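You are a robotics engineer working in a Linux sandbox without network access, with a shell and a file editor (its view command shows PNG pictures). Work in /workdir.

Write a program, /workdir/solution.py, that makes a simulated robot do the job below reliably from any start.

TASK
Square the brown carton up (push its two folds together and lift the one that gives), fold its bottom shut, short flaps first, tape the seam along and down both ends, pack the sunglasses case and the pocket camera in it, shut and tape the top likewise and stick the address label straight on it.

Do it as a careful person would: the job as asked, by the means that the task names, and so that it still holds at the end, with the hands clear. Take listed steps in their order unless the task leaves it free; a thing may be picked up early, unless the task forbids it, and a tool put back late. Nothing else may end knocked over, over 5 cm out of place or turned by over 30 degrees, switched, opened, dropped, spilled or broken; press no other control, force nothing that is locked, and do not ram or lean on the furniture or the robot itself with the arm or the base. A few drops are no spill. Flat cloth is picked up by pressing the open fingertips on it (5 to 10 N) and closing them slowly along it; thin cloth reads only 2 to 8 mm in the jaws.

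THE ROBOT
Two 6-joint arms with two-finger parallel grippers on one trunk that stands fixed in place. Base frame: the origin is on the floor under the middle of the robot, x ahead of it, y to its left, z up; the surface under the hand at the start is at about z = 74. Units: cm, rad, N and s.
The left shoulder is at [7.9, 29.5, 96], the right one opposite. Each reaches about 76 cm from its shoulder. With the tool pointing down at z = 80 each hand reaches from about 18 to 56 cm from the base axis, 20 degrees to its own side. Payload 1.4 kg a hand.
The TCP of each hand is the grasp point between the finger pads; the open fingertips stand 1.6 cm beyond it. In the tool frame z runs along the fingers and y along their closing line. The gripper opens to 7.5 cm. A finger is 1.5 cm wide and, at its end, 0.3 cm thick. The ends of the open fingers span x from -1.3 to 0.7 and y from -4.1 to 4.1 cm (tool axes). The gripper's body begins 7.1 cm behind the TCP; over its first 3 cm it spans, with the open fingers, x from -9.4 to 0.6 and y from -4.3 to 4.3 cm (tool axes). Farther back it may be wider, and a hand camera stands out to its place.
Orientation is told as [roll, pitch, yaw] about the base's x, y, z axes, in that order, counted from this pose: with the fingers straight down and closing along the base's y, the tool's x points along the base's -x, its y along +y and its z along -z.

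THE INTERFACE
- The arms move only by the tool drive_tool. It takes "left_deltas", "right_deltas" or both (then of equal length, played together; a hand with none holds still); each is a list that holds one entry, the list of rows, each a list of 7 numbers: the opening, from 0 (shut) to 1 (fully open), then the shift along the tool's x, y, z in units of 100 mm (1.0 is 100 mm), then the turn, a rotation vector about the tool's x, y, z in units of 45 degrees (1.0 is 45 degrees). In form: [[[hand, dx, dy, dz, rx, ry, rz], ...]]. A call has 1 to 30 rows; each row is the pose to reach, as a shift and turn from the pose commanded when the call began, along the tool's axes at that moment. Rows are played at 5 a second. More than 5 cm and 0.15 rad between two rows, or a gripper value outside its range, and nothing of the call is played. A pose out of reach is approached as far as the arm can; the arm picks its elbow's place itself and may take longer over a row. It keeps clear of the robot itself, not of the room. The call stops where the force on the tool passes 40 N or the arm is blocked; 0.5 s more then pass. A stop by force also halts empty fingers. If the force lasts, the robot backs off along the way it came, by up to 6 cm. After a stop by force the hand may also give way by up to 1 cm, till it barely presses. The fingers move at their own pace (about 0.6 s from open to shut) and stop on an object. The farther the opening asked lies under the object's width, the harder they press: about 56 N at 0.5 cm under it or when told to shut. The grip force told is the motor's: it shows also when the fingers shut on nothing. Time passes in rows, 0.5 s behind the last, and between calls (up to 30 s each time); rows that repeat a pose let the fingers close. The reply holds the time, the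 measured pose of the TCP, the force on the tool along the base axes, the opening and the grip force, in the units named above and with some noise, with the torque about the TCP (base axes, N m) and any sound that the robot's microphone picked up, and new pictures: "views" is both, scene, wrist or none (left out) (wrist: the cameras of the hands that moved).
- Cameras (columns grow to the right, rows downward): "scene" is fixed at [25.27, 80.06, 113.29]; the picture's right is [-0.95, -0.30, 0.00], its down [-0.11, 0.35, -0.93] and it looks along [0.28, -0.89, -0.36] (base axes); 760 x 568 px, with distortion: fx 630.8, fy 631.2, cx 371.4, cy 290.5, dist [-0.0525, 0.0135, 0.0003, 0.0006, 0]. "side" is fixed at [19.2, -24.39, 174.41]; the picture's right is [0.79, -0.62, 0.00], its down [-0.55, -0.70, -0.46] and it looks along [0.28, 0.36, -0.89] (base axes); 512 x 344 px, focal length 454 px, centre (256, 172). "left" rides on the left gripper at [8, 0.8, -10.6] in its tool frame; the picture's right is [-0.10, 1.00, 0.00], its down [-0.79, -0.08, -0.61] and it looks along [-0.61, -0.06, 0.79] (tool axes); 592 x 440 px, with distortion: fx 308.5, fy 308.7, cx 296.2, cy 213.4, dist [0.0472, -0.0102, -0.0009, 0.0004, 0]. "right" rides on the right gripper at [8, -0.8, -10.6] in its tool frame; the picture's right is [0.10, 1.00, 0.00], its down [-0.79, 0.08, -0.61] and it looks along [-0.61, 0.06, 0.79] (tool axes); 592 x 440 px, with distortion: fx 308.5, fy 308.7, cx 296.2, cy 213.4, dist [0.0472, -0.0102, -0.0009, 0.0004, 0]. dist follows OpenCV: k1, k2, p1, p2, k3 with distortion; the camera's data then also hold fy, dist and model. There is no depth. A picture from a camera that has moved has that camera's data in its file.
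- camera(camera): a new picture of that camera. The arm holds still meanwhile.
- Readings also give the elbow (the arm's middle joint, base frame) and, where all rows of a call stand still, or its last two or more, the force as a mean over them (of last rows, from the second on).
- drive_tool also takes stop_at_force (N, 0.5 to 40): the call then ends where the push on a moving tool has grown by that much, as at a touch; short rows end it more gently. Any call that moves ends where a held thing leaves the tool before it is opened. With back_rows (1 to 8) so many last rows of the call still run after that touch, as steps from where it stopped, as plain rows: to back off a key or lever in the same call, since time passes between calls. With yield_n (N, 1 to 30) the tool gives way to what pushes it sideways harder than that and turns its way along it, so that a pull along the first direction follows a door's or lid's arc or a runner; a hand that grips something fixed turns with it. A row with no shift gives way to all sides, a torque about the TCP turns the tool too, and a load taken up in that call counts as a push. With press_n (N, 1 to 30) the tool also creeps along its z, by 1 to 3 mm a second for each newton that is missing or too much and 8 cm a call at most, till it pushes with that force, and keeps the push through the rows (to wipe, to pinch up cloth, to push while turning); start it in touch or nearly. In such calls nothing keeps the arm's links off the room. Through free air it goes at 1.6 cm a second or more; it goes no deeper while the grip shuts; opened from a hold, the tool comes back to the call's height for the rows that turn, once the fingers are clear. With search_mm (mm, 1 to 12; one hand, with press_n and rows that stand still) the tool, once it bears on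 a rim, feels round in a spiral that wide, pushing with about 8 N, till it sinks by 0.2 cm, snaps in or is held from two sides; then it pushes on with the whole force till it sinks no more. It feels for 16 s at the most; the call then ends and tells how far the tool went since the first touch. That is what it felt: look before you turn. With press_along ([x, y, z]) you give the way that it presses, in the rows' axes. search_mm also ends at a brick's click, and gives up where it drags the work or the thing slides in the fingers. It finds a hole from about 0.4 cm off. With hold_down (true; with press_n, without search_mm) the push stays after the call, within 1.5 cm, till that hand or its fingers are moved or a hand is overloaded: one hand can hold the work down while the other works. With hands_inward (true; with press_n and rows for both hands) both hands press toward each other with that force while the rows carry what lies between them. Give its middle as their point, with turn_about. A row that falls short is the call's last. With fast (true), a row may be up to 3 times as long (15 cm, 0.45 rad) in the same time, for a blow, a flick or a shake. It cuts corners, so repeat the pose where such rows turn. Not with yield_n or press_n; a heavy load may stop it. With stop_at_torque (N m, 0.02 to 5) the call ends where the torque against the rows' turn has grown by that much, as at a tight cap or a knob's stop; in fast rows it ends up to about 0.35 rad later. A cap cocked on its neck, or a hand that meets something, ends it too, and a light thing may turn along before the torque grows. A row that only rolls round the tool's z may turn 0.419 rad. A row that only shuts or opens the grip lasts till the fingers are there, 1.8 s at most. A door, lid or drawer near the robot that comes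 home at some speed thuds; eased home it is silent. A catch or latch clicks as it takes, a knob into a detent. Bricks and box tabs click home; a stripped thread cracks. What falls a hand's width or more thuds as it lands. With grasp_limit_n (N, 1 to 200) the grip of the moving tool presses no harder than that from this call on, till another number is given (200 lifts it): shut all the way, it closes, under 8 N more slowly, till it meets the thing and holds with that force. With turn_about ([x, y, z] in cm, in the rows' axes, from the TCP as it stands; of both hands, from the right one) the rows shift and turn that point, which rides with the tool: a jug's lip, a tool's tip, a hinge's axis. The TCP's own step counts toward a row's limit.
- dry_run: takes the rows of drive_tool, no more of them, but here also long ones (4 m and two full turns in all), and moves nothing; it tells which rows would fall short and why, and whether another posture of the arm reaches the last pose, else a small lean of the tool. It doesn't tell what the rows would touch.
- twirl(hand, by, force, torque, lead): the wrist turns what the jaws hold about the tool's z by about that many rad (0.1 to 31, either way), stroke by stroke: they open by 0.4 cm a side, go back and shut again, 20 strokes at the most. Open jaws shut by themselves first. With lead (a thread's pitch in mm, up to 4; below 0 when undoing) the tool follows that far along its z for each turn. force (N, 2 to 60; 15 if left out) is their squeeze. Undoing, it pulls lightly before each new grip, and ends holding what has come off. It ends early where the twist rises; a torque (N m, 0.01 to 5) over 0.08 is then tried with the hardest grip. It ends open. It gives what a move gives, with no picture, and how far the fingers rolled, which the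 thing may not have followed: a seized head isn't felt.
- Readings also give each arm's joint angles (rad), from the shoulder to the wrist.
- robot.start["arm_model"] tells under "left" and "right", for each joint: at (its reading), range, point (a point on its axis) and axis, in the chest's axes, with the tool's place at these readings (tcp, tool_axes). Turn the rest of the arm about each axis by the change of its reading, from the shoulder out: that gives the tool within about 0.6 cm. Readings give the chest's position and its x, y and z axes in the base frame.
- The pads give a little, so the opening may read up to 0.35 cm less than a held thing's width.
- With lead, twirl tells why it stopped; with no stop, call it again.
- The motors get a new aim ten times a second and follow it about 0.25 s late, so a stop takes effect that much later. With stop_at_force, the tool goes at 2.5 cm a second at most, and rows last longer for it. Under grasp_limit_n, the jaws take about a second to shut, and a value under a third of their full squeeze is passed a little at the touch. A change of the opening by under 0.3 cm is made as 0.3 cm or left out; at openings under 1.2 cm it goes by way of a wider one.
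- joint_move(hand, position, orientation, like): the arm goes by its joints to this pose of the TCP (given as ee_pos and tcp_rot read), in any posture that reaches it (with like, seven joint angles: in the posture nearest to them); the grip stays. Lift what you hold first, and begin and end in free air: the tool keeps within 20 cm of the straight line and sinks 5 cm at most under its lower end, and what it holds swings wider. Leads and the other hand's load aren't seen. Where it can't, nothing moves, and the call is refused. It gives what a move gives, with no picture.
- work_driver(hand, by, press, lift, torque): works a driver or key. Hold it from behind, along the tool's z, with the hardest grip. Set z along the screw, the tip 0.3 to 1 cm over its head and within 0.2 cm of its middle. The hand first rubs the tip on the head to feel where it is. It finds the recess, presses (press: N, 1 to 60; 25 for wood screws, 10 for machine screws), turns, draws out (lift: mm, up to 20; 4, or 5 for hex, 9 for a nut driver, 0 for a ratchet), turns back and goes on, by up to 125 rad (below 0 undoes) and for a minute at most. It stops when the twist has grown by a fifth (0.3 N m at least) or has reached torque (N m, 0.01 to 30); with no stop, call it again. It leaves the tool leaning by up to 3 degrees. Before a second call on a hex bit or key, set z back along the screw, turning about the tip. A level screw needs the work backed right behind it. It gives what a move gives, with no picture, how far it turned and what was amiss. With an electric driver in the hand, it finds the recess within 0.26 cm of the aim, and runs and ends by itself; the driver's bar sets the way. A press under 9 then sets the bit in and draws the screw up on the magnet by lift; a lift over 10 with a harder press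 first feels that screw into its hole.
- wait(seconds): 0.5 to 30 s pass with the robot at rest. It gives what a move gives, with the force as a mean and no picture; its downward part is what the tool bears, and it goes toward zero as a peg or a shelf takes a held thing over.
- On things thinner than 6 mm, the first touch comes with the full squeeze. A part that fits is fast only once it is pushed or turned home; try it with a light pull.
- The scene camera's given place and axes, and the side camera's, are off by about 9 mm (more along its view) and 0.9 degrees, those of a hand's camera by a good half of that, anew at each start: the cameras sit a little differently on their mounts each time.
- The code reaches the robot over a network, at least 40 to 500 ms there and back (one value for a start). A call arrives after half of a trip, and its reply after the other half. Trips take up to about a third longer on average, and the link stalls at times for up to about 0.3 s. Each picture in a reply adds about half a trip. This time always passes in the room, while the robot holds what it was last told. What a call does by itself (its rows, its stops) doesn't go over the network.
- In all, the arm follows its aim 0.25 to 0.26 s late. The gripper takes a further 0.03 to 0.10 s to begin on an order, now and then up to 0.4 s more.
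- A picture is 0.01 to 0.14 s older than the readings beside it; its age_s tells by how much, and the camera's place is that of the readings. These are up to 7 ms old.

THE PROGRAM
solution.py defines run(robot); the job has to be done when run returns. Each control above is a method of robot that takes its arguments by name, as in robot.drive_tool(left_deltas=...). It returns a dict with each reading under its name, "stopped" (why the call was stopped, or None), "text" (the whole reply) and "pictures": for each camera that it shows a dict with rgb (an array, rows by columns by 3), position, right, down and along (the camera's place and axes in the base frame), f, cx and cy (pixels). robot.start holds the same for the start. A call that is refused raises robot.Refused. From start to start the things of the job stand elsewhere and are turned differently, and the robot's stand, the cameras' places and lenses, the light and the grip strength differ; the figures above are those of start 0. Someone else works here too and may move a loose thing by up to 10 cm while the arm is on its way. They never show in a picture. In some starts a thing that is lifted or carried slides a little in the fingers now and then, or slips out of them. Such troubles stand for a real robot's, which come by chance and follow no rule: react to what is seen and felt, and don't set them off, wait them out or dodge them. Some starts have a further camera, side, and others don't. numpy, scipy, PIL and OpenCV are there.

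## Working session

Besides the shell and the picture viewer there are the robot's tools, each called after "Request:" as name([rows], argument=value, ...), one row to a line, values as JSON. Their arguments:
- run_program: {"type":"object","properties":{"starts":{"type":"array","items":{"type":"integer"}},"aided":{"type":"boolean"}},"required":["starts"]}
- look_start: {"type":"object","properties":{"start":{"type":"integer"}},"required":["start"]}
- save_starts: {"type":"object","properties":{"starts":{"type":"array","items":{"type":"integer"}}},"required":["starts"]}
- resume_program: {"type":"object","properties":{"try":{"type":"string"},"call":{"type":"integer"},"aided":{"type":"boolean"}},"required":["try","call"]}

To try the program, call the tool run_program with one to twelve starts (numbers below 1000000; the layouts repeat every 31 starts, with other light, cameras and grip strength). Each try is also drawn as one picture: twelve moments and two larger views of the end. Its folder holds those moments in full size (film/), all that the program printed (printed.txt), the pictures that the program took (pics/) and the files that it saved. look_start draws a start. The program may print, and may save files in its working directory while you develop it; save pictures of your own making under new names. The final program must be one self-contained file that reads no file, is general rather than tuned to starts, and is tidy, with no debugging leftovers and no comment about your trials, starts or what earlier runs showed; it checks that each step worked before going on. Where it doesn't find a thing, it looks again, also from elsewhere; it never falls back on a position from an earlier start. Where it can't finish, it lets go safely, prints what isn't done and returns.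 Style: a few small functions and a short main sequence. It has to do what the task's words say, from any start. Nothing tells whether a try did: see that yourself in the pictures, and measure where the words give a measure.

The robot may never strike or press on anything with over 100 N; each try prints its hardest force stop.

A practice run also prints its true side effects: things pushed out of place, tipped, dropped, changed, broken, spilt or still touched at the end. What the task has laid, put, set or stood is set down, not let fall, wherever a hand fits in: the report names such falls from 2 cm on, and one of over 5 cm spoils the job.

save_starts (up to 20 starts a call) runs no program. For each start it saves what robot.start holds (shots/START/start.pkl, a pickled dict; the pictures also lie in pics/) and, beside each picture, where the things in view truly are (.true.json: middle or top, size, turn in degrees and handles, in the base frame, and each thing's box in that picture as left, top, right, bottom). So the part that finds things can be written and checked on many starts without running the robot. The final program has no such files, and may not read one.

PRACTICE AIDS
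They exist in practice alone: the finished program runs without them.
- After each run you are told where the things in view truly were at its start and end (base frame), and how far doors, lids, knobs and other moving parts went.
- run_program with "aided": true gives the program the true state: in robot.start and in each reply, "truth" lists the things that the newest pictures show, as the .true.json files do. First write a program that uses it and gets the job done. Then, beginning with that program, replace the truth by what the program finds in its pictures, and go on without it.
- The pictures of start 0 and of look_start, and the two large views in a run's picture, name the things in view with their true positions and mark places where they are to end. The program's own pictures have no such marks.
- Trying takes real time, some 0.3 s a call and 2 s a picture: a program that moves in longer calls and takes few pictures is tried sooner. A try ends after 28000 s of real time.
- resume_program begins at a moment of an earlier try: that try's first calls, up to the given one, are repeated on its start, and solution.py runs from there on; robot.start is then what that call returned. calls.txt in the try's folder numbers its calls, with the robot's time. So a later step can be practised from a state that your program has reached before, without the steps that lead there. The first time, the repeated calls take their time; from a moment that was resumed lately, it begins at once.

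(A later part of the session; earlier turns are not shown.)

```bash
cd /workdir && wc -l src/*.py && cat src/a_core.py && cat dev/mk dev/mock dev/x9.py dev/harness.py
```

```text
  436 src/a_core.py
   13 src/b0_things.py
  174 src/b1_sight.py
   82 src/b2_models.py
  222 src/b3_job.py
  448 src/c_steps.py
  210 src/d_taping.py
  178 src/e_packing.py
  184 src/f_label.py
 1947 total
"""Make up the brown carton, pack it, tape it shut and label it.

Units are cm, degrees and N, in the robot's base frame.
"""
import contextlib
import functools
import itertools
import re
from typing import NamedTuple

import cv2
import numpy as np
from scipy.ndimage import map_coordinates
from scipy.spatial.transform import Rotation

X, Y, Z = np.eye(3)
ZERO = np.zeros(3)
TABLE = 74.0


class Trouble(Exception):
    """A step did not work."""


def expect(condition, complaint):
    if not condition and not MOCK:
        raise Trouble(complaint)


# ---------------------------------------------------------------- geometry

def vec(*parts):
    return np.array(parts, float)


def norm(v):
    return float(np.linalg.norm(v))


def unit(v):
    return np.asarray(v, float) / norm(v)


def cosd(angle):
    return np.cos(np.radians(angle))


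def sind(angle):
    return np.sin(np.radians(angle))


def wrap(angle, period=360):
    return (angle + period / 2) % period - period / 2


def heading(v):
    return float(np.degrees(np.arctan2(v[1], v[0])))


def turn(axis, angle):
    x, y, z = axis
    K = np.array([[0, -z, y], [z, 0, -x], [-y, x, 0]])
    return np.eye(3) + sind(angle) * K + (1 - cosd(angle)) * K @ K


def rotvec(R):
    return Rotation.from_matrix(R).as_rotvec()


def matrix(rotation_vector):
    return Rotation.from_rotvec(rotation_vector).as_matrix()


class Frame(NamedTuple):
    """Where a thing is: a point of it and its axes."""
    p: np.ndarray
    R: np.ndarray

    def at(self, x=0.0, y=0.0, z=0.0):
        return self.p + self.R @ vec(x, y, z)

    def local(self, points):
        return (points - self.p) @ self.R

    def moved(self, x=0.0, y=0.0, z=0.0):
        return Frame(self.at(x, y, z), self.R)

    def turned(self, angle):
        return Frame(self.p, turn(Z, angle) @ self.R)

    def child(self, inner):
        """A frame that is given in this one's axes."""
        return Frame(self.at(*inner.p), self.R @ inner.R)

    def inverse(self):
        return Frame(-self.p @ self.R, self.R.T)

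    def near(self, other, distance, angle):
        return norm((self.p - other.p)[:2]) < distance and abs(wrap(self.yaw - other.yaw)) < angle

    @property
    def yaw(self):
        return heading(self.R[:, 0])


def level(x, y, z, yaw):
    return Frame(vec(x, y, z), turn(Z, yaw))


def nudge(numbers):
    """A frame from a shift and a rotation vector."""
    return Frame(numbers[:3], matrix(np.radians(numbers[3:])))


def camera_frame(picture):
    return Frame(vec(*picture["position"]), matrix(rotvec(np.column_stack([picture[axis] for axis in ("right", "down", "along")]))))


# ---------------------------------------------------------------- the arms

DOWN = np.diag([-1.0, 1.0, -1.0])
FINGERTIP, WRIST = vec(0, 0, 1.6), vec(-4.4, 0, -16.6)
UPPER_ARM, FOREARM, WRIST_LINK = 26.4, 25.23, 7.4
JOINT_LOW, JOINT_HIGH = vec(-140, -88, -20, -74.2, -88, -118), vec(140, 118, 161, 101.8, 88, 118)
JOINT_STIFFNESS = vec(140, 140, 140, 17.5, 17.5, 17.5)    # N cm per degree
ERROR_SPREAD = vec(0.6, 0.4, 0.5, 2, 1.2, 3, *[0.6] * 3, *[0.35] * 6)    # joint offsets, the arm's shift, the camera's shift and turn
WIDE = 7.5
DECK = (level(0, 0, 77, 0), vec(16.5, 60, 10))    # what the arms stand on
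TABLE_TOP = (level(60, 0, TABLE - 5, 0), vec(45, 80, 5))
SHOULDERS = [(level(6, y, 100, 0), vec(6, 6, 14)) for y in (-30, 30)]


class Way(NamedTuple):
    """A pose for a hand's working point, with the jaws' opening and the force to push with."""
    p: np.ndarray
    R: np.ndarray
    grip: float = None
    push: np.ndarray = ZERO

    def shifted(self, by):
        return self._replace(p=self.p + by)

    def jaws(self, grip):
        return self._replace(grip=grip)

    def pushing(self, push):
        return self._replace(push=push)


def tool(azimuth, lean, roll=0.0):
    """Tool axes with the fingers leaning from straight down to point toward an azimuth."""
    return turn(Z, azimuth) @ turn(Y, -lean) @ turn(Z, roll) @ DOWN


def shoulder(side):
    return vec(6, 30 * side, 96)


def arm_joints(side, tcp, R):
    """Joint angles for a pose, and by about how many degrees it lies within the arm's range."""
    wrist = tcp + R @ WRIST - shoulder(side)
    swing = heading(wrist)
    M = turn(Z, -swing) @ R @ DOWN
    pitch, roll = heading((M[2, 2], M[0, 2])), heading((M[1, 1], M[1, 0]))
    lean = -np.degrees(np.arcsin(np.clip(M[1, 2], -1, 1)))
    out, up = norm(wrist[:2]) - 2 + WRIST_LINK * sind(pitch), wrist[2] + WRIST_LINK * cosd(pitch)
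    span = np.hypot(out, up)
    elbow = np.degrees(np.arccos(np.clip((span ** 2 - UPPER_ARM ** 2 - FOREARM ** 2) / (2 * UPPER_ARM * FOREARM), -1, 1)))
    lift = heading((up, out)) - heading((UPPER_ARM + FOREARM * cosd(elbow), FOREARM * sind(elbow)))
    q = vec(swing, lift, elbow, pitch + 180 - lift - elbow, lean, roll)
    return q, min((q - JOINT_LOW).min(), (JOINT_HIGH - q).min(), 4 * (UPPER_ARM + FOREARM - span))


def arm_chain(side, q):
    """The pose for joint angles, with a point on each joint's axis and the axes."""
    A = turn(Z, q[0])
    points = [shoulder(side), shoulder(side) + 2 * A[:, 0]]
    for length, slope in zip((UPPER_ARM, FOREARM, WRIST_LINK), np.cumsum(q[1:4])):
        points.append(points[-1] + length * A @ turn(Y, slope)[:, 2])
    B = A @ turn(Y, q[1:4].sum() - 180)
    C = B @ turn(X, q[4])
    R = C @ turn(Z, q[5]) @ DOWN
    axes = [Z, A[:, 1], A[:, 1], A[:, 1], B[:, 0], C[:, 2]]
    return points[-1] - R @ WRIST, R, np.array(points + points[-1:]), np.array(axes)


def beads(start, end, radius, count):
    return np.column_stack([np.linspace(start, end, count), np.full(count, radius)])


def hand_beads(side, opening):
    """Balls (x, y, z, radius in tool axes) that fill the gripper, its camera and the wrist."""
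    parts = [beads((-4.4, 0, -10), (-4.4, 0, -19), 3.0, 4), beads((1, 0, -10), (8, 0, -11), 1.0, 4),
             [(8.4, 0.8 * side, -11.2, 1.8)], beads((-8, 0, -7.2), (-0.8, 0, -7.2), 1.4, 4)]
    for s in (-1, 1):
        plate, finger = s * max(3.1, opening / 2 + 1.3), s * (opening / 2 + 0.2)
        parts += [beads((-8, plate, -7.2), (-0.8, plate, -7.2), 1.4, 4),
                  beads((-0.3, finger, 0), (-0.5, finger + 0.5 * s, -5), 0.6, 4), [(0, finger, 1.3, 0.2)],
                  beads((-1.9, finger, 0), (-8.4, finger + 0.5 * s, -5.5), 0.6, 6)]
    return np.vstack(parts)


def clearance(balls, blocks):
    """The least distance from balls to blocks, each a frame and its half sizes."""
    least = np.inf
    for frame, half in blocks:
        d = np.abs(frame.local(balls[:, :3])) - half
        least = min(least, (np.linalg.norm(d.clip(0), axis=1) + d.max(1).clip(None, 0) - balls[:, 3]).min())
    return least


def gap_between(balls, others):
    return (np.linalg.norm(balls[:, None, :3] - others[:, :3], axis=2) - balls[:, 3:] - others[:, 3]).min()


class Hand:
    """One arm: what it reads, what it was last told, and the point of it that does the work."""

    def __init__(self, rig, name, side):
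        self.rig, self.name, self.side = rig, name, side
        self.point, self.load, self.load_at = FINGERTIP, 0.0, ZERO
        self.way, self.aside = Way(ZERO, DOWN, WIDE), False
        self.errors = np.zeros(len(ERROR_SPREAD))
        self.grey = None    # the table as the hand's camera shows it
        self.read(rig.robot.start)
        self.mount = self.reading.inverse().child(camera_frame(rig.robot.start["pictures"][name]))
        self.resync()

    @property
    def other(self):
        return self.rig.hands[self.side > 0]

    def read(self, reply):
        self.reading = Frame(vec(*reply[self.name + "_ee_pos"]), Rotation.from_euler("xyz", reply[self.name + "_tcp_rot"]).as_matrix() @ DOWN)
        self.tcp, self.R = self.bent(self.reading, self.errors[:6], self.errors[6:9])
        self.opening = reply[self.name + "_gripper_width"]

    def bent(self, pose, angles, shift):
        """A pose of the tool after each joint has turned a little and the whole arm has shifted."""
        q = arm_joints(self.side, *pose)[0]
        (p0, R0), (p1, R1) = arm_chain(self.side, q)[:2], arm_chain(self.side, q + angles)[:2]
        return Frame(pose.p + p1 - p0 + shift, R1 @ R0.T @ pose.R)

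    def camera(self, reading, errors):
        """Where the hand's camera truly is at a reading of the tool."""
        return self.bent(reading, errors[:6], errors[6:9]).child(self.mount).child(nudge(errors[9:]))

    def look(self):
        return View(self, self.rig.call("camera", camera=self.name)["pictures"][self.name])

    @property
    def p(self):
        return self.tcp + self.R @ self.point

    def resync(self):
        """After a stop the robot counts from where the hand is."""
        self.sent, self.bias = self.reading, ZERO
        self.way = Way(self.p, self.R, self.way.grip)

    def work_with(self, point=FINGERTIP, load=0.0, load_at=ZERO):
        """From now on ways are for this point (tool axes), and the arm bears this load."""
        self.way = self.way.shifted(self.way.R @ (point - self.point))
        self.point, self.load, self.load_at = point, load, load_at

    def joints(self, way):
        return arm_joints(self.side, way.p - way.R @ self.point, way.R)

    def balls(self, way):
        """Balls that fill the hand at a way, and the wrist's motor that stands out behind it."""
        balls = hand_beads(self.side, way.grip or 0.0)
        _, _, points, axes = arm_chain(self.side, self.joints(way)[0])
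        return np.vstack([np.column_stack([(balls[:, :3] - self.point) @ way.R.T + way.p, balls[:, 3]]),
                          beads(points[4] + 3 * axes[4], points[4] + 7.6 * axes[4], 2.9, 3)])

    def forearm(self, way):
        points = arm_chain(self.side, self.joints(way)[0])[2]
        return np.vstack([beads(points[2], points[3], 3.5, 8), beads(points[3], points[4], 3.5, 3)])

    def ease(self, ways, blocks=()):
        """1 if the ways are well in reach and clear of the blocks, under 0 if they are not at all."""
        return min(1.0, *(min(self.joints(w)[1] / 10, clearance(self.balls(w), [DECK, *blocks])) for w in ways))

    def command(self, way):
        """The pose to ask for, so that the soft joints come to rest at the way and push as it says."""
        tcp, R, points, axes = arm_chain(self.side, self.joints(way)[0])
        torque = np.cross(axes, tcp + R @ self.point - points) @ way.push
        torque += np.cross(axes, tcp + R @ self.load_at - points) @ Z * self.load
        return self.bent(Frame(way.p - way.R @ self.point, way.R), torque / JOINT_STIFFNESS - self.errors[:6], self.bias - self.errors[6:9])

    def between(self, a, b, share, by_joints):
        if by_joints:
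            tcp, R = arm_chain(self.side, (1 - share) * self.joints(a)[0] + share * self.joints(b)[0])[:2]
            return Way(tcp + R @ self.point, R, b.grip)
        R = a.R @ matrix(share * rotvec(a.R.T @ b.R))
        return Way(a.p + share * (b.p - a.p), R, b.grip, a.push + share * (b.push - a.push))

    def rows_needed(self, a, b, step, by_joints):
        poses = [self.command(self.between(a, b, share, by_joints)) for share in np.linspace(0, 1, 5)]
        rates = [max(norm(p - p0) / step, norm(rotvec(R0.T @ R)) / 0.13) for (p0, R0), (p, R) in zip(poses, poses[1:])]
        return max(1, int(np.ceil(4 * max(rates))))

    def send(self, poses):
        """The poses as rows, which count from the pose that was sent last."""
        (p0, R0), self.sent = self.sent, poses[-1][:2]
        return [[[float(grip / WIDE), *(R0.T @ (p - p0) / 10).tolist(), *(rotvec(R0.T @ R) * 4 / np.pi).tolist()] for p, R, grip in poses]]

    def miss(self, firmly=False):
        """By how much the hand is off its way. Unless firmly, the direction it pushes in is left out."""
        miss = self.way.p - self.p
        return miss if firmly or not self.way.push.any() else miss - miss @ unit(self.way.push) * unit(self.way.push)

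    def move(self, *ways, **options):
        return self.rig.move({self: list(ways)}, **options)

    def settle(self, way, **options):
        return self.rig.settle({self: way}, **options)

    def set_jaws(self, grip, **options):
        return self.move(self.way.jaws(grip), hold=2, **options)

    def holds(self, width, within):
        """Whether the jaws come to rest on something of this width."""
        before = np.inf
        while self.opening < before - 0.05:
            before = self.opening
            self.rig.call("wait", seconds=0.5)
        return abs(self.opening - width) < within

    def back_off(self, by):
        """Stop pushing, without dragging along what the hand touches, and move away."""
        self.bias, here = ZERO, Way(self.p, self.way.R)
        self.move(here, here, here.shifted(by), step=2)


class Rig:
    """Both arms, moved along ways."""

    def __init__(self, robot):
        self.robot, self.heard, self.moves = robot, "", 0
        self.left, self.right = self.hands = Hand(self, "left", 1), Hand(self, "right", -1)

    def call(self, name, **arguments):
        try:
            reply = getattr(self.robot, name)(**arguments)
        except self.robot.Refused as refusal:
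            raise Trouble(str(refusal)) from refusal
        self.heard += f" {reply.get('heard') or ''}"
        if "left_ee_pos" in reply:
            for hand in self.hands:
                hand.read(reply)
        return reply

    def has_heard(self, sound):
        """Whether there was such a sound since this was last asked."""
        heard, self.heard = self.heard, ""
        return sound in heard

    def move(self, plans, step=3.5, hold=0, steer=0.0, firmly=False, by_joints=False, **options):
        """Play each hand's ways together. With steer, that share of the miss is made up for from then on."""
        plans = {hand: [ways] if isinstance(ways, Way) else ways for hand, ways in plans.items()}
        rows = {hand: [] for hand in plans}
        for k in range(max(map(len, plans.values()))):
            goals = {hand: ways[min(k, len(ways) - 1)] for hand, ways in plans.items()}
            goals = {hand: way.jaws(hand.way.grip) if way.grip is None else way for hand, way in goals.items()}
            count = max(hand.rows_needed(hand.way, goal, step, by_joints) for hand, goal in goals.items())
            for hand, goal in goals.items():
                rows[hand] += [hand.between(hand.way, goal, (i + 1) / count, by_joints) for i in range(count)]
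                hand.way = goal
        went = self.play({hand: ways + ways[-1:] * hold for hand, ways in rows.items()}, options)
        for hand in plans:
            hand.bias = np.clip(hand.bias + steer * hand.miss(firmly), -3, 3)
        return went

    def play(self, rows, options):
        """Tells whether all rows were in reach."""
        rows = {hand: self.within_limits(hand, ways) for hand, ways in rows.items()}
< truncated lines 388-412 >
        return poses

    def settle(self, goals, within=0.2, tries=3, firmly=False, **options):
        """Go to the ways and correct until the readings agree with them."""
        for _ in range(tries):
            if not self.move(goals, hold=1, steer=0.8, firmly=firmly, **options):
                return False
            if all(norm(hand.miss(firmly)) < within for hand in goals):
                break
        return True

    def travel(self, plans, must_arrive=True):
        """A long way through free air."""
        if all(norm(way.p - hand.way.p) + norm(way.R - hand.way.R) < 0.01 and way.grip == hand.way.grip for hand, way in plans.items()):
            return
        for hand in plans:
            hand.bias = ZERO
        expect(self.move(plans, by_joints=True) or not must_arrive, "an arm fell short of its way")
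        for hand in plans:
            if not hand.load and (norm(hand.miss()) > 1 or norm(rotvec(hand.R.T @ hand.way.R)) > 0.05):
                self.call("wait", seconds=1)
                hand.resync()


def easiest(options, ease):
    """The first of the options that is easy enough, or else the easiest."""
    best, best_ease = None, -np.inf
    for option in options:
        value = ease(*option)
        if value > best_ease:
            best, best_ease = option, value
        if value >= 1:
            break
    return best

#!/usr/bin/env python3
# mk exp.py [run_prefix call]  -> solution.py (dev build)
import sys,glob,pickle,base64
s=''.join(open(f).read() for f in sorted(glob.glob('/workdir/src/*.py')))+open('/workdir/dev/harness.py').read()
def stream(run,name):
    f=open(sorted(glob.glob(f'/workdir/runs/{run}*'))[-1]+'/'+name,'rb')
    while True:
        try: yield pickle.load(f)
        except EOFError: return
if len(sys.argv)>2:
    L=[(next(r['clock'] for k,r in stream(run,'replies.pkl') if k==int(n)),next(st for st in stream(run,'state.pkl') if st[0]==int(n))) for run,n in zip(sys.argv[2::2],sys.argv[3::2])]
    s=s.replace('RESUME = None','RESUME = '+repr(base64.b64encode(pickle.dumps(L)).decode()))
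import os
s=s.replace('QUIET = ()','QUIET = '+repr(tuple(os.environ.get('Q','').split(',')))+'; UNTIL = '+os.environ.get('U','0'))
compile(s,'s','exec')
open('/workdir/solution.py','w').write(s+open('/workdir/dev/'+sys.argv[1]).read())
#!/usr/bin/env python3
# mock [layouts]: plays solution.py on an ideal robot; reports the worst reach margin and gaps per step
import sys,os,pickle,builtins,glob,json,inspect
import numpy as np
sys.path.insert(0,'/workdir/dev'); import col
os.makedirs('/workdir/tmp/dry',exist_ok=True); os.chdir('/workdir/tmp/dry')
M={}; exec(compile(open('/workdir/solution.py').read(),'sol','exec'),M); M['MOCK']=True; M['RESUME']=None; M['print']=lambda *a,**k: print(*a) if 'Traceback' in str(a[0]) or 'File' in str(a[0]) else None
Z=M['Z']; vec=M['vec']; Frame=M['Frame']
class Mock:
    def __init__(s,n):
        s.start=pickle.load(open(f'/workdir/shots/{n}/start.pkl','rb')); S=col.scene(n); T=S['T']
        if 'blue tape gun' not in T:
            p=S['c']+S['Q']@[0,10,0]; T['blue tape gun']={'name':'blue tape gun','centre':[S['c'][0]+3,p[1]+abs(S['Q'][1,0])*12+11,78.1],'yaw':0}
        s.n=n; s.start['truth']=list(T.values()); s.r={k:v for k,v in s.start.items() if k!='truth'}; s.worst={}; s.S=S; s.calls=0; s.pushed={}; s.rows=0
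        s.c={h:(np.array(s.r[h+'_ee_pos']),col.rpy2R(s.r[h+'_tcp_rot']),7.5) for h in col.HANDS}
    def low(s,kind,v,lim):
        if v<lim:
            st=[f for f in inspect.stack(0) if f.filename=='sol' and 'job' in f.frame.f_locals and f.function not in('call','approach','withdraw','step','run','experiment')]
            k=(st[0].function if st else '-',kind); 
            if v<s.worst.get(k,(99,))[0]: s.worst[k]=(round(float(v),1),st[0].lineno if st else 0)
    def drive_tool(s,**kw):
        s.calls+=1; job=inspect.stack(0)[2].frame.f_locals['self'].job; rig=job.rig
        rows={h:kw[h+'_deltas'][0] for h in col.HANDS if h+'_deltas' in kw}; c0=dict(s.c); n=len(next(iter(rows.values()))); s.rows+=n+3
        for i in range(n):
            for h,rr in rows.items():
                p0,R0,_=c0[h]; s.c[h]=(p0+R0@np.array(rr[i][1:4])*10,R0@M['matrix'](np.array(rr[i][4:])*np.pi/4),round(rr[i][0]*7.5))
            if i%2 and i<n-1: continue
            A={}
            for h,H in zip(col.HANDS,rig.hands):
                A[h],m=col.arm(h,*s.c[h])
                if h in rows:
                    s.low(h[0]+'.reach',M['arm_joints'](H.side,*s.c[h][:2])[1],3)
                    N=A[h][np.linalg.norm(A[h][:,:3]-s.c[h][0],axis=1)<26]; s.low(h[0]+'.deck',M['clearance'](N,[M['DECK']]),0.5)
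                    if not H.way.push.any() and not s.pushed.get(h):
                        B=A[h]
                        if h=='left' and np.linalg.norm(H.point)>10: B=np.vstack([B,col.put(col.GUN,s.c[h][0]+s.c[h][1]@H.point,s.c[h][1]@M['GUN_AXES'])]); A[h]=B
                        B=B[np.linalg.norm(B[:,:3]-s.c[h][0],axis=1)>(3+s.c[h][2]/3 if 'grasp_limit_n' not in kw else 9)]
                        if job.leaflet and not H.load: s.low(h[0]+'.things',M['clearance'](B,job.blocks()),0)
                        N=B[np.linalg.norm(B[:,:3]-s.c[h][0],axis=1)<26]
                        s.low(h[0]+'.table',(B[:,2]-B[:,3]).min()-74,0.5)
                        s.low(h[0]+'.leaflet',M['clearance'](N,[(Frame(vec(max(62,s.S['c'][0]+17)+6.3,s.S['c'][1]-7,87),M['turn'](M['Y'],25)),vec(0.3,24,15))]),0.5)
            if len(rows)==2 or not any(H.way.push.any() for H in rig.hands) or 1:
                if not all(H.way.push.any() for H in rig.hands): s.low('arms',col.gap(A['left'],A['right']),1)
        for h,H in zip(col.HANDS,rig.hands):
            s.pushed[h]=H.way.push.any(); s.r[h+'_ee_pos']=list(H.way.p-H.way.R@H.point); s.r[h+'_tcp_rot']=list(col.R2rpy(H.way.R)); s.r[h+'_gripper_width']=H.way.grip
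        s.r.update(stopped=None,text='',pictures={}); return dict(s.r)
    def wait(s,**kw): return dict(s.r,stopped=None,text='')
    def camera(s,camera): return dict(stopped=None,text='',pictures={camera:None})
EDGES=[29.3, 24, 22, 24, 29.3, 26, 28, 30, 35, 28, 34.3, 29.3, 28.3, 30, 29.3, 24, 27, 29, 29.5, 22, 26, 29.8, 18, 30.5, 23, 23, 19.5, 26, 26, 18, 30]
def find(job,what,model,guess,hands,*a,**k):
    T=job.rig.T; lv=M['level']
    if job.leaflet is None: t=M['true_frame'](T,what); guess=lv(*t.p[:2],guess.p[2],t.yaw)
    if len(hands)==1:
        h,w=M['next_viewpoint'](job,hands,guess.p,[]); job.rig.travel({h:w,h.other:M['rest_way'](h.other,15)})
    job.rig.travel({h:M['rest_way'](h) for h in job.rig.hands})
    S=k.get('shapes',[()]); job.k=getattr(job,'k',0)+(len(S)>1)
    return guess,S[(0,0,2,-1)[min(job.k,3)] if len(S)>1 else -1],[]
def know(job):
    S=job.rig.robot.S; job.carton=M['level'](*S['c'][:2],74,S['yaw']); job.rig.travel({h:M['above'](h,h.way,103) for h in job.rig.hands}); return job.rig.robot.n
M['Job'].last_look=lambda *a:a[-1]; M['take_views']=lambda *a:[None]; M['TrueJob'].seen=lambda *a:None; M['fit']=lambda sc,g,*a:(g*0,[1]); M['locate']=lambda m,b,*a:(b,vec(0,88,88,53,53),1); Mock.Refused=KeyError
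M['seam_gapes']=lambda *a:True; M['Job'].find=find; M['get_to_know_arms']=know; M['table_edge']=EDGES.__getitem__; M['Job'].find_hanging_label=lambda job,hand,guess:guess
def note(job,tag,*a):
    if tag in os.environ.get('TAGS','').split(): print(job.rig.robot.n,tag,*[round(float(x),1) if isinstance(x,float) else x for x in a],flush=True)
M['TrueJob'].note=note
W={}
M["Rig"].T0=1
def one(n):
    m=Mock(n); M['run'](m); return n,m.worst,m.calls,m.rows
import multiprocessing as mp
for n,w,calls,rows in mp.Pool(os.cpu_count()).map(one,[int(a) for a in sys.argv[1:]] or range(31)):
    for k,v in w.items(): W.setdefault(k,[]).append((v[0],n,v[1]))
print('calls',calls,'seconds',rows/5)
for k,v in W.items(): v.sort(); print(*k,len(v),' '.join(f'{n}:{x}@{l}' for x,n,l in v[:5]))
STEPS = [(survey,), (square_up,), (stand_up, 'job.spot', 'FLAP'), (fold_short_flaps,), (drag_to, 'job.tape_spot'), (fold_long_flaps,), (turn_gun,), (tape_seam,),
         (slide_carton, 'job.spot.moved(4, 2)'), (lay_on_side,), (stand_up, 'job.spot', '0.5'), (drag_to, 'packing_spot(job)'), (pack_case,), (pack_camera,), (drag_to, 'job.spot', '3'), (fold_short_flaps,),
         (drag_to, 'job.tape_spot'), (fold_long_flaps,), (tape_seam,), (return_gun,), (make_way_for_label,), (stick_label,), (check_label,)]
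def experiment(job):
    while job.done < (UNTIL or len(STEPS)):
        f, *a = STEPS[job.done]; job.done += 1; a = [eval(x, globals(), dict(job=job)) for x in a]
        f(job, *a) if f in (check_label,) else attempt(job, f, *a)
        job.note('== ' + f.__name__)

# ======== dev harness
import builtins, pickle, base64, traceback
np.set_printoptions(precision=1, suppress=True, linewidth=250)
RESUME = None
QUIET = ()
def print(*a, **k):
    s = ' '.join(' '.join(f'{x:.2f}'.rstrip('0').rstrip('.') if isinstance(x, float) else str(x) for x in a).split()).replace('[ ', '[')
    with open('out.txt', 'a') as f: builtins.print(s, file=f)
def enc(o):
    if isinstance(o, tuple) and hasattr(o, '_fields'): return ('@', type(o).__name__, [enc(x) for x in o])
    if isinstance(o, dict): return {k: enc(v) for k, v in o.items()}
    if isinstance(o, (list, tuple)): return type(o)(enc(x) for x in o)
    return o
def dec(o):
    if isinstance(o, tuple) and len(o) == 3 and isinstance(o[0], str) and o[0] == '@': return globals()[o[1]](*[dec(x) for x in o[2]])
    if isinstance(o, dict): return {k: dec(v) for k, v in o.items()}
    if isinstance(o, (list, tuple)): return type(o)(dec(x) for x in o)
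    return o
_call = Rig.call
def call(self, name, **kw):
    r = _call(self, name, **kw); self.n += 1
    self.T.update({t['name']: t for t in r.get('truth') or []}); self.fresh = {t['name'] for t in r.get('truth') or []}
    if r.get('stopped') or 'out of reach' in r['text']: print(f'[{self.n}] STOP', r.get('stopped'), [l[:150] for l in r['text'].split('\n') if 'out of reach' in l])
    if r.get('heard') and r['heard'] != 'rip': print(f'[{self.n}] heard', r['heard'])
    if 'left_ee_pos' in r: self.last = r
    if not MOCK:
        with open('replies.pkl', 'ab') as f: pickle.dump((self.n, {k: v for k, v in r.items() if k != 'pictures'}), f)
        job = self.job
        with open('state.pkl', 'ab') as f: pickle.dump((self.n, enc(dict(T=self.T, hands=[{k: v for k, v in vars(h).items() if k != 'rig'} for h in self.hands], job={k: v for k, v in vars(job).items() if k not in ('rig', 'pictures')}))), f)
    return r
Rig.call = call; Rig.n = 0; Rig.last = {}; Rig.fresh = (); Rig.T = {}; MOCK = False
def brief(T):
    c = T.get('brown carton'); o = []
    if c: o.append(f"C{c['centre']}y{c['yaw']:.0f}t{c['tilt']}".replace(' ', ''))
    for n, t in sorted(T.items()):
        if 'now' in t and abs(t['now']) > 0.5 and n.split()[2:] not in (['back', 'wall'], ['right', 'wall']): o.append(''.join(w[0] for w in n.split()[2:]) + f"={t['now']:.0f}")
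    return ' '.join(o)
def note(self, tag, *a):
    g = self.rig
    if MOCK or tag in QUIET: return
    if tag == 'roll': return print(f'[{g.n}]', *a, gunerr(g), brief(g.T).split()[0], 'RIP' * ('rip' in (g.last.get('heard') or '')))
    print(f'[{g.n}]', tag, *a, *[f"{h.name[0].upper()}{h.p}e{h.way.p - h.p}" + (f'w{h.opening}' if h.way.grip == 0 and h.opening > 0.05 else '') for h in g.hands if not (resting(h) or h.aside)], gunerr(g), brief(g.T), 'RIP' * ('rip' in (g.last.get('heard') or '')))
def gunerr(g):
    h = g.left
    if norm(h.point) < 10 or 'blue tape gun' not in g.fresh: return ''
    return f"g{np.array(g.T['blue tape gun']['centre']) - (h.p - h.R @ GUN_AXES @ ROLLER)}"
def wall(T, k): return np.array(T['brown carton' + k]['centre'])
NAMES = {'case': 'sunglasses case', 'camera': 'pocket camera', 'label': 'address label', 'tape gun': 'blue tape gun'}
def true_frame(T, what):
    if what in NAMES: t = T[NAMES[what]]; return level(*t['centre'], t['yaw'] + 90 * (what != 'tape gun'))
    if what == 'tray': return true_frame(T, 'case').moved(4.5)
    if what == 'lying carton': t = T['brown carton']; return level(*t['centre'], t['yaw'] + 90)
    if abs(wall(T, '')[2] - wall(T, ' back wall')[2]) > 7: return level(*(wall(T, '') + wall(T, ' back wall')) / 2, wrap(T['brown carton']['yaw'] + 90, 180))
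    a, b = wall(T, ' left wall'), wall(T, ' right wall'); return level(*(a + b) / 2, wrap(heading(a - b) - 90, 180))
class TrueJob(Job):
    note = note
    def __init__(s, robot):
        pic = dict(position=[0, 0, 0], right=X, down=Y, along=Z)
        fake = type('F', (), dict(start=dict(pictures=dict(left=pic, right=pic), **{n + k: v for n in ('left', 'right') for k, v in (('_ee_pos', [30, 0, 100]), ('_tcp_rot', [0, 0, 0]), ('_gripper_width', 7.5))})))
        Job.__init__(s, fake if RESUME else robot); s.rig.robot = robot; s.rig.job = s; s.rig.T = {t['name']: t for t in robot.start.get('truth') or []}; s.gauge = ZERO; s.done = 0
        if RESUME:
            s.rig.n, st = min(pickle.loads(base64.b64decode(RESUME)), key=lambda r: abs(r[0] - robot.start['clock']))[1]; st = dec(st); s.rig.T = {**st['T'], **s.rig.T}; vars(s).update(st['job'])
            for h, d in zip(s.rig.hands, st['hands']): vars(h).update(d)
    def seen(s, what, frame, numbers, share, views, model):
        try:
            t = true_frame(s.rig.T, what)
            if what == 'lying carton' and not s.gauge.any(): s.gauge = frame.p - t.p
            err = f'err{(frame.p - t.p - s.gauge)[:2]}{wrap(frame.yaw - t.yaw, 180):.0f}'
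        except KeyError: err = ''
        if 'seen' not in QUIET or share < 0.6: print(f'[{s.rig.n}] seen', what, frame.p[:2], round(frame.yaw), np.round(numbers) if len(numbers) else '', f'q{share * 100:.0f}', err)
        ims = []
        for v in views:
            P = model(frame, *numbers); E = v.edges(P, 3); im = v.rgb.copy()
            for p, w in zip(v.project(E.mix @ corners_of(P)), E.weight): cv2.circle(im, tuple(np.int32(np.clip(p, -999, 999) * 16).tolist()), 22, (0, 255, 0) if w > 0 else (255, 0, 0), -1, cv2.LINE_AA, 4)
            ims.append(im)
        with open('views.pkl', 'ab') as f: pickle.dump((s.rig.n, what, enc(frame), numbers, share, dict(s.rig.T), [dict(jpg=cv2.imencode('.png', v.rgb)[1], camera=enc(v.camera), focal=v.focal, centre=v.centre, grey=v.hand.grey) for v in views]), f)
        cv2.imwrite(f'seen_{s.rig.n:03}.jpg', np.hstack(ims)[:, :, ::-1])
    def where(s, name): return s.rig.T.get(NAMES[name], {}).get('centre', '')
    def lab(s):
        t = s.rig.T.get('address label'); return f"{t['centre']} y{t['yaw']} t{t['tilt']} {t.get('foot_top_z')}" if t else ''
    def snap(s, *names):
        for c in names: s.rig.call('camera', camera=c)
def run(robot):
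    job = TrueJob(robot)
    try: experiment(job)
    except Exception: print(' | '.join(traceback.format_exc().split('\n')[-7:][::-1]))
def step(job, f, *a):
    f(job, *a); job.note('== ' + f.__name__)
```

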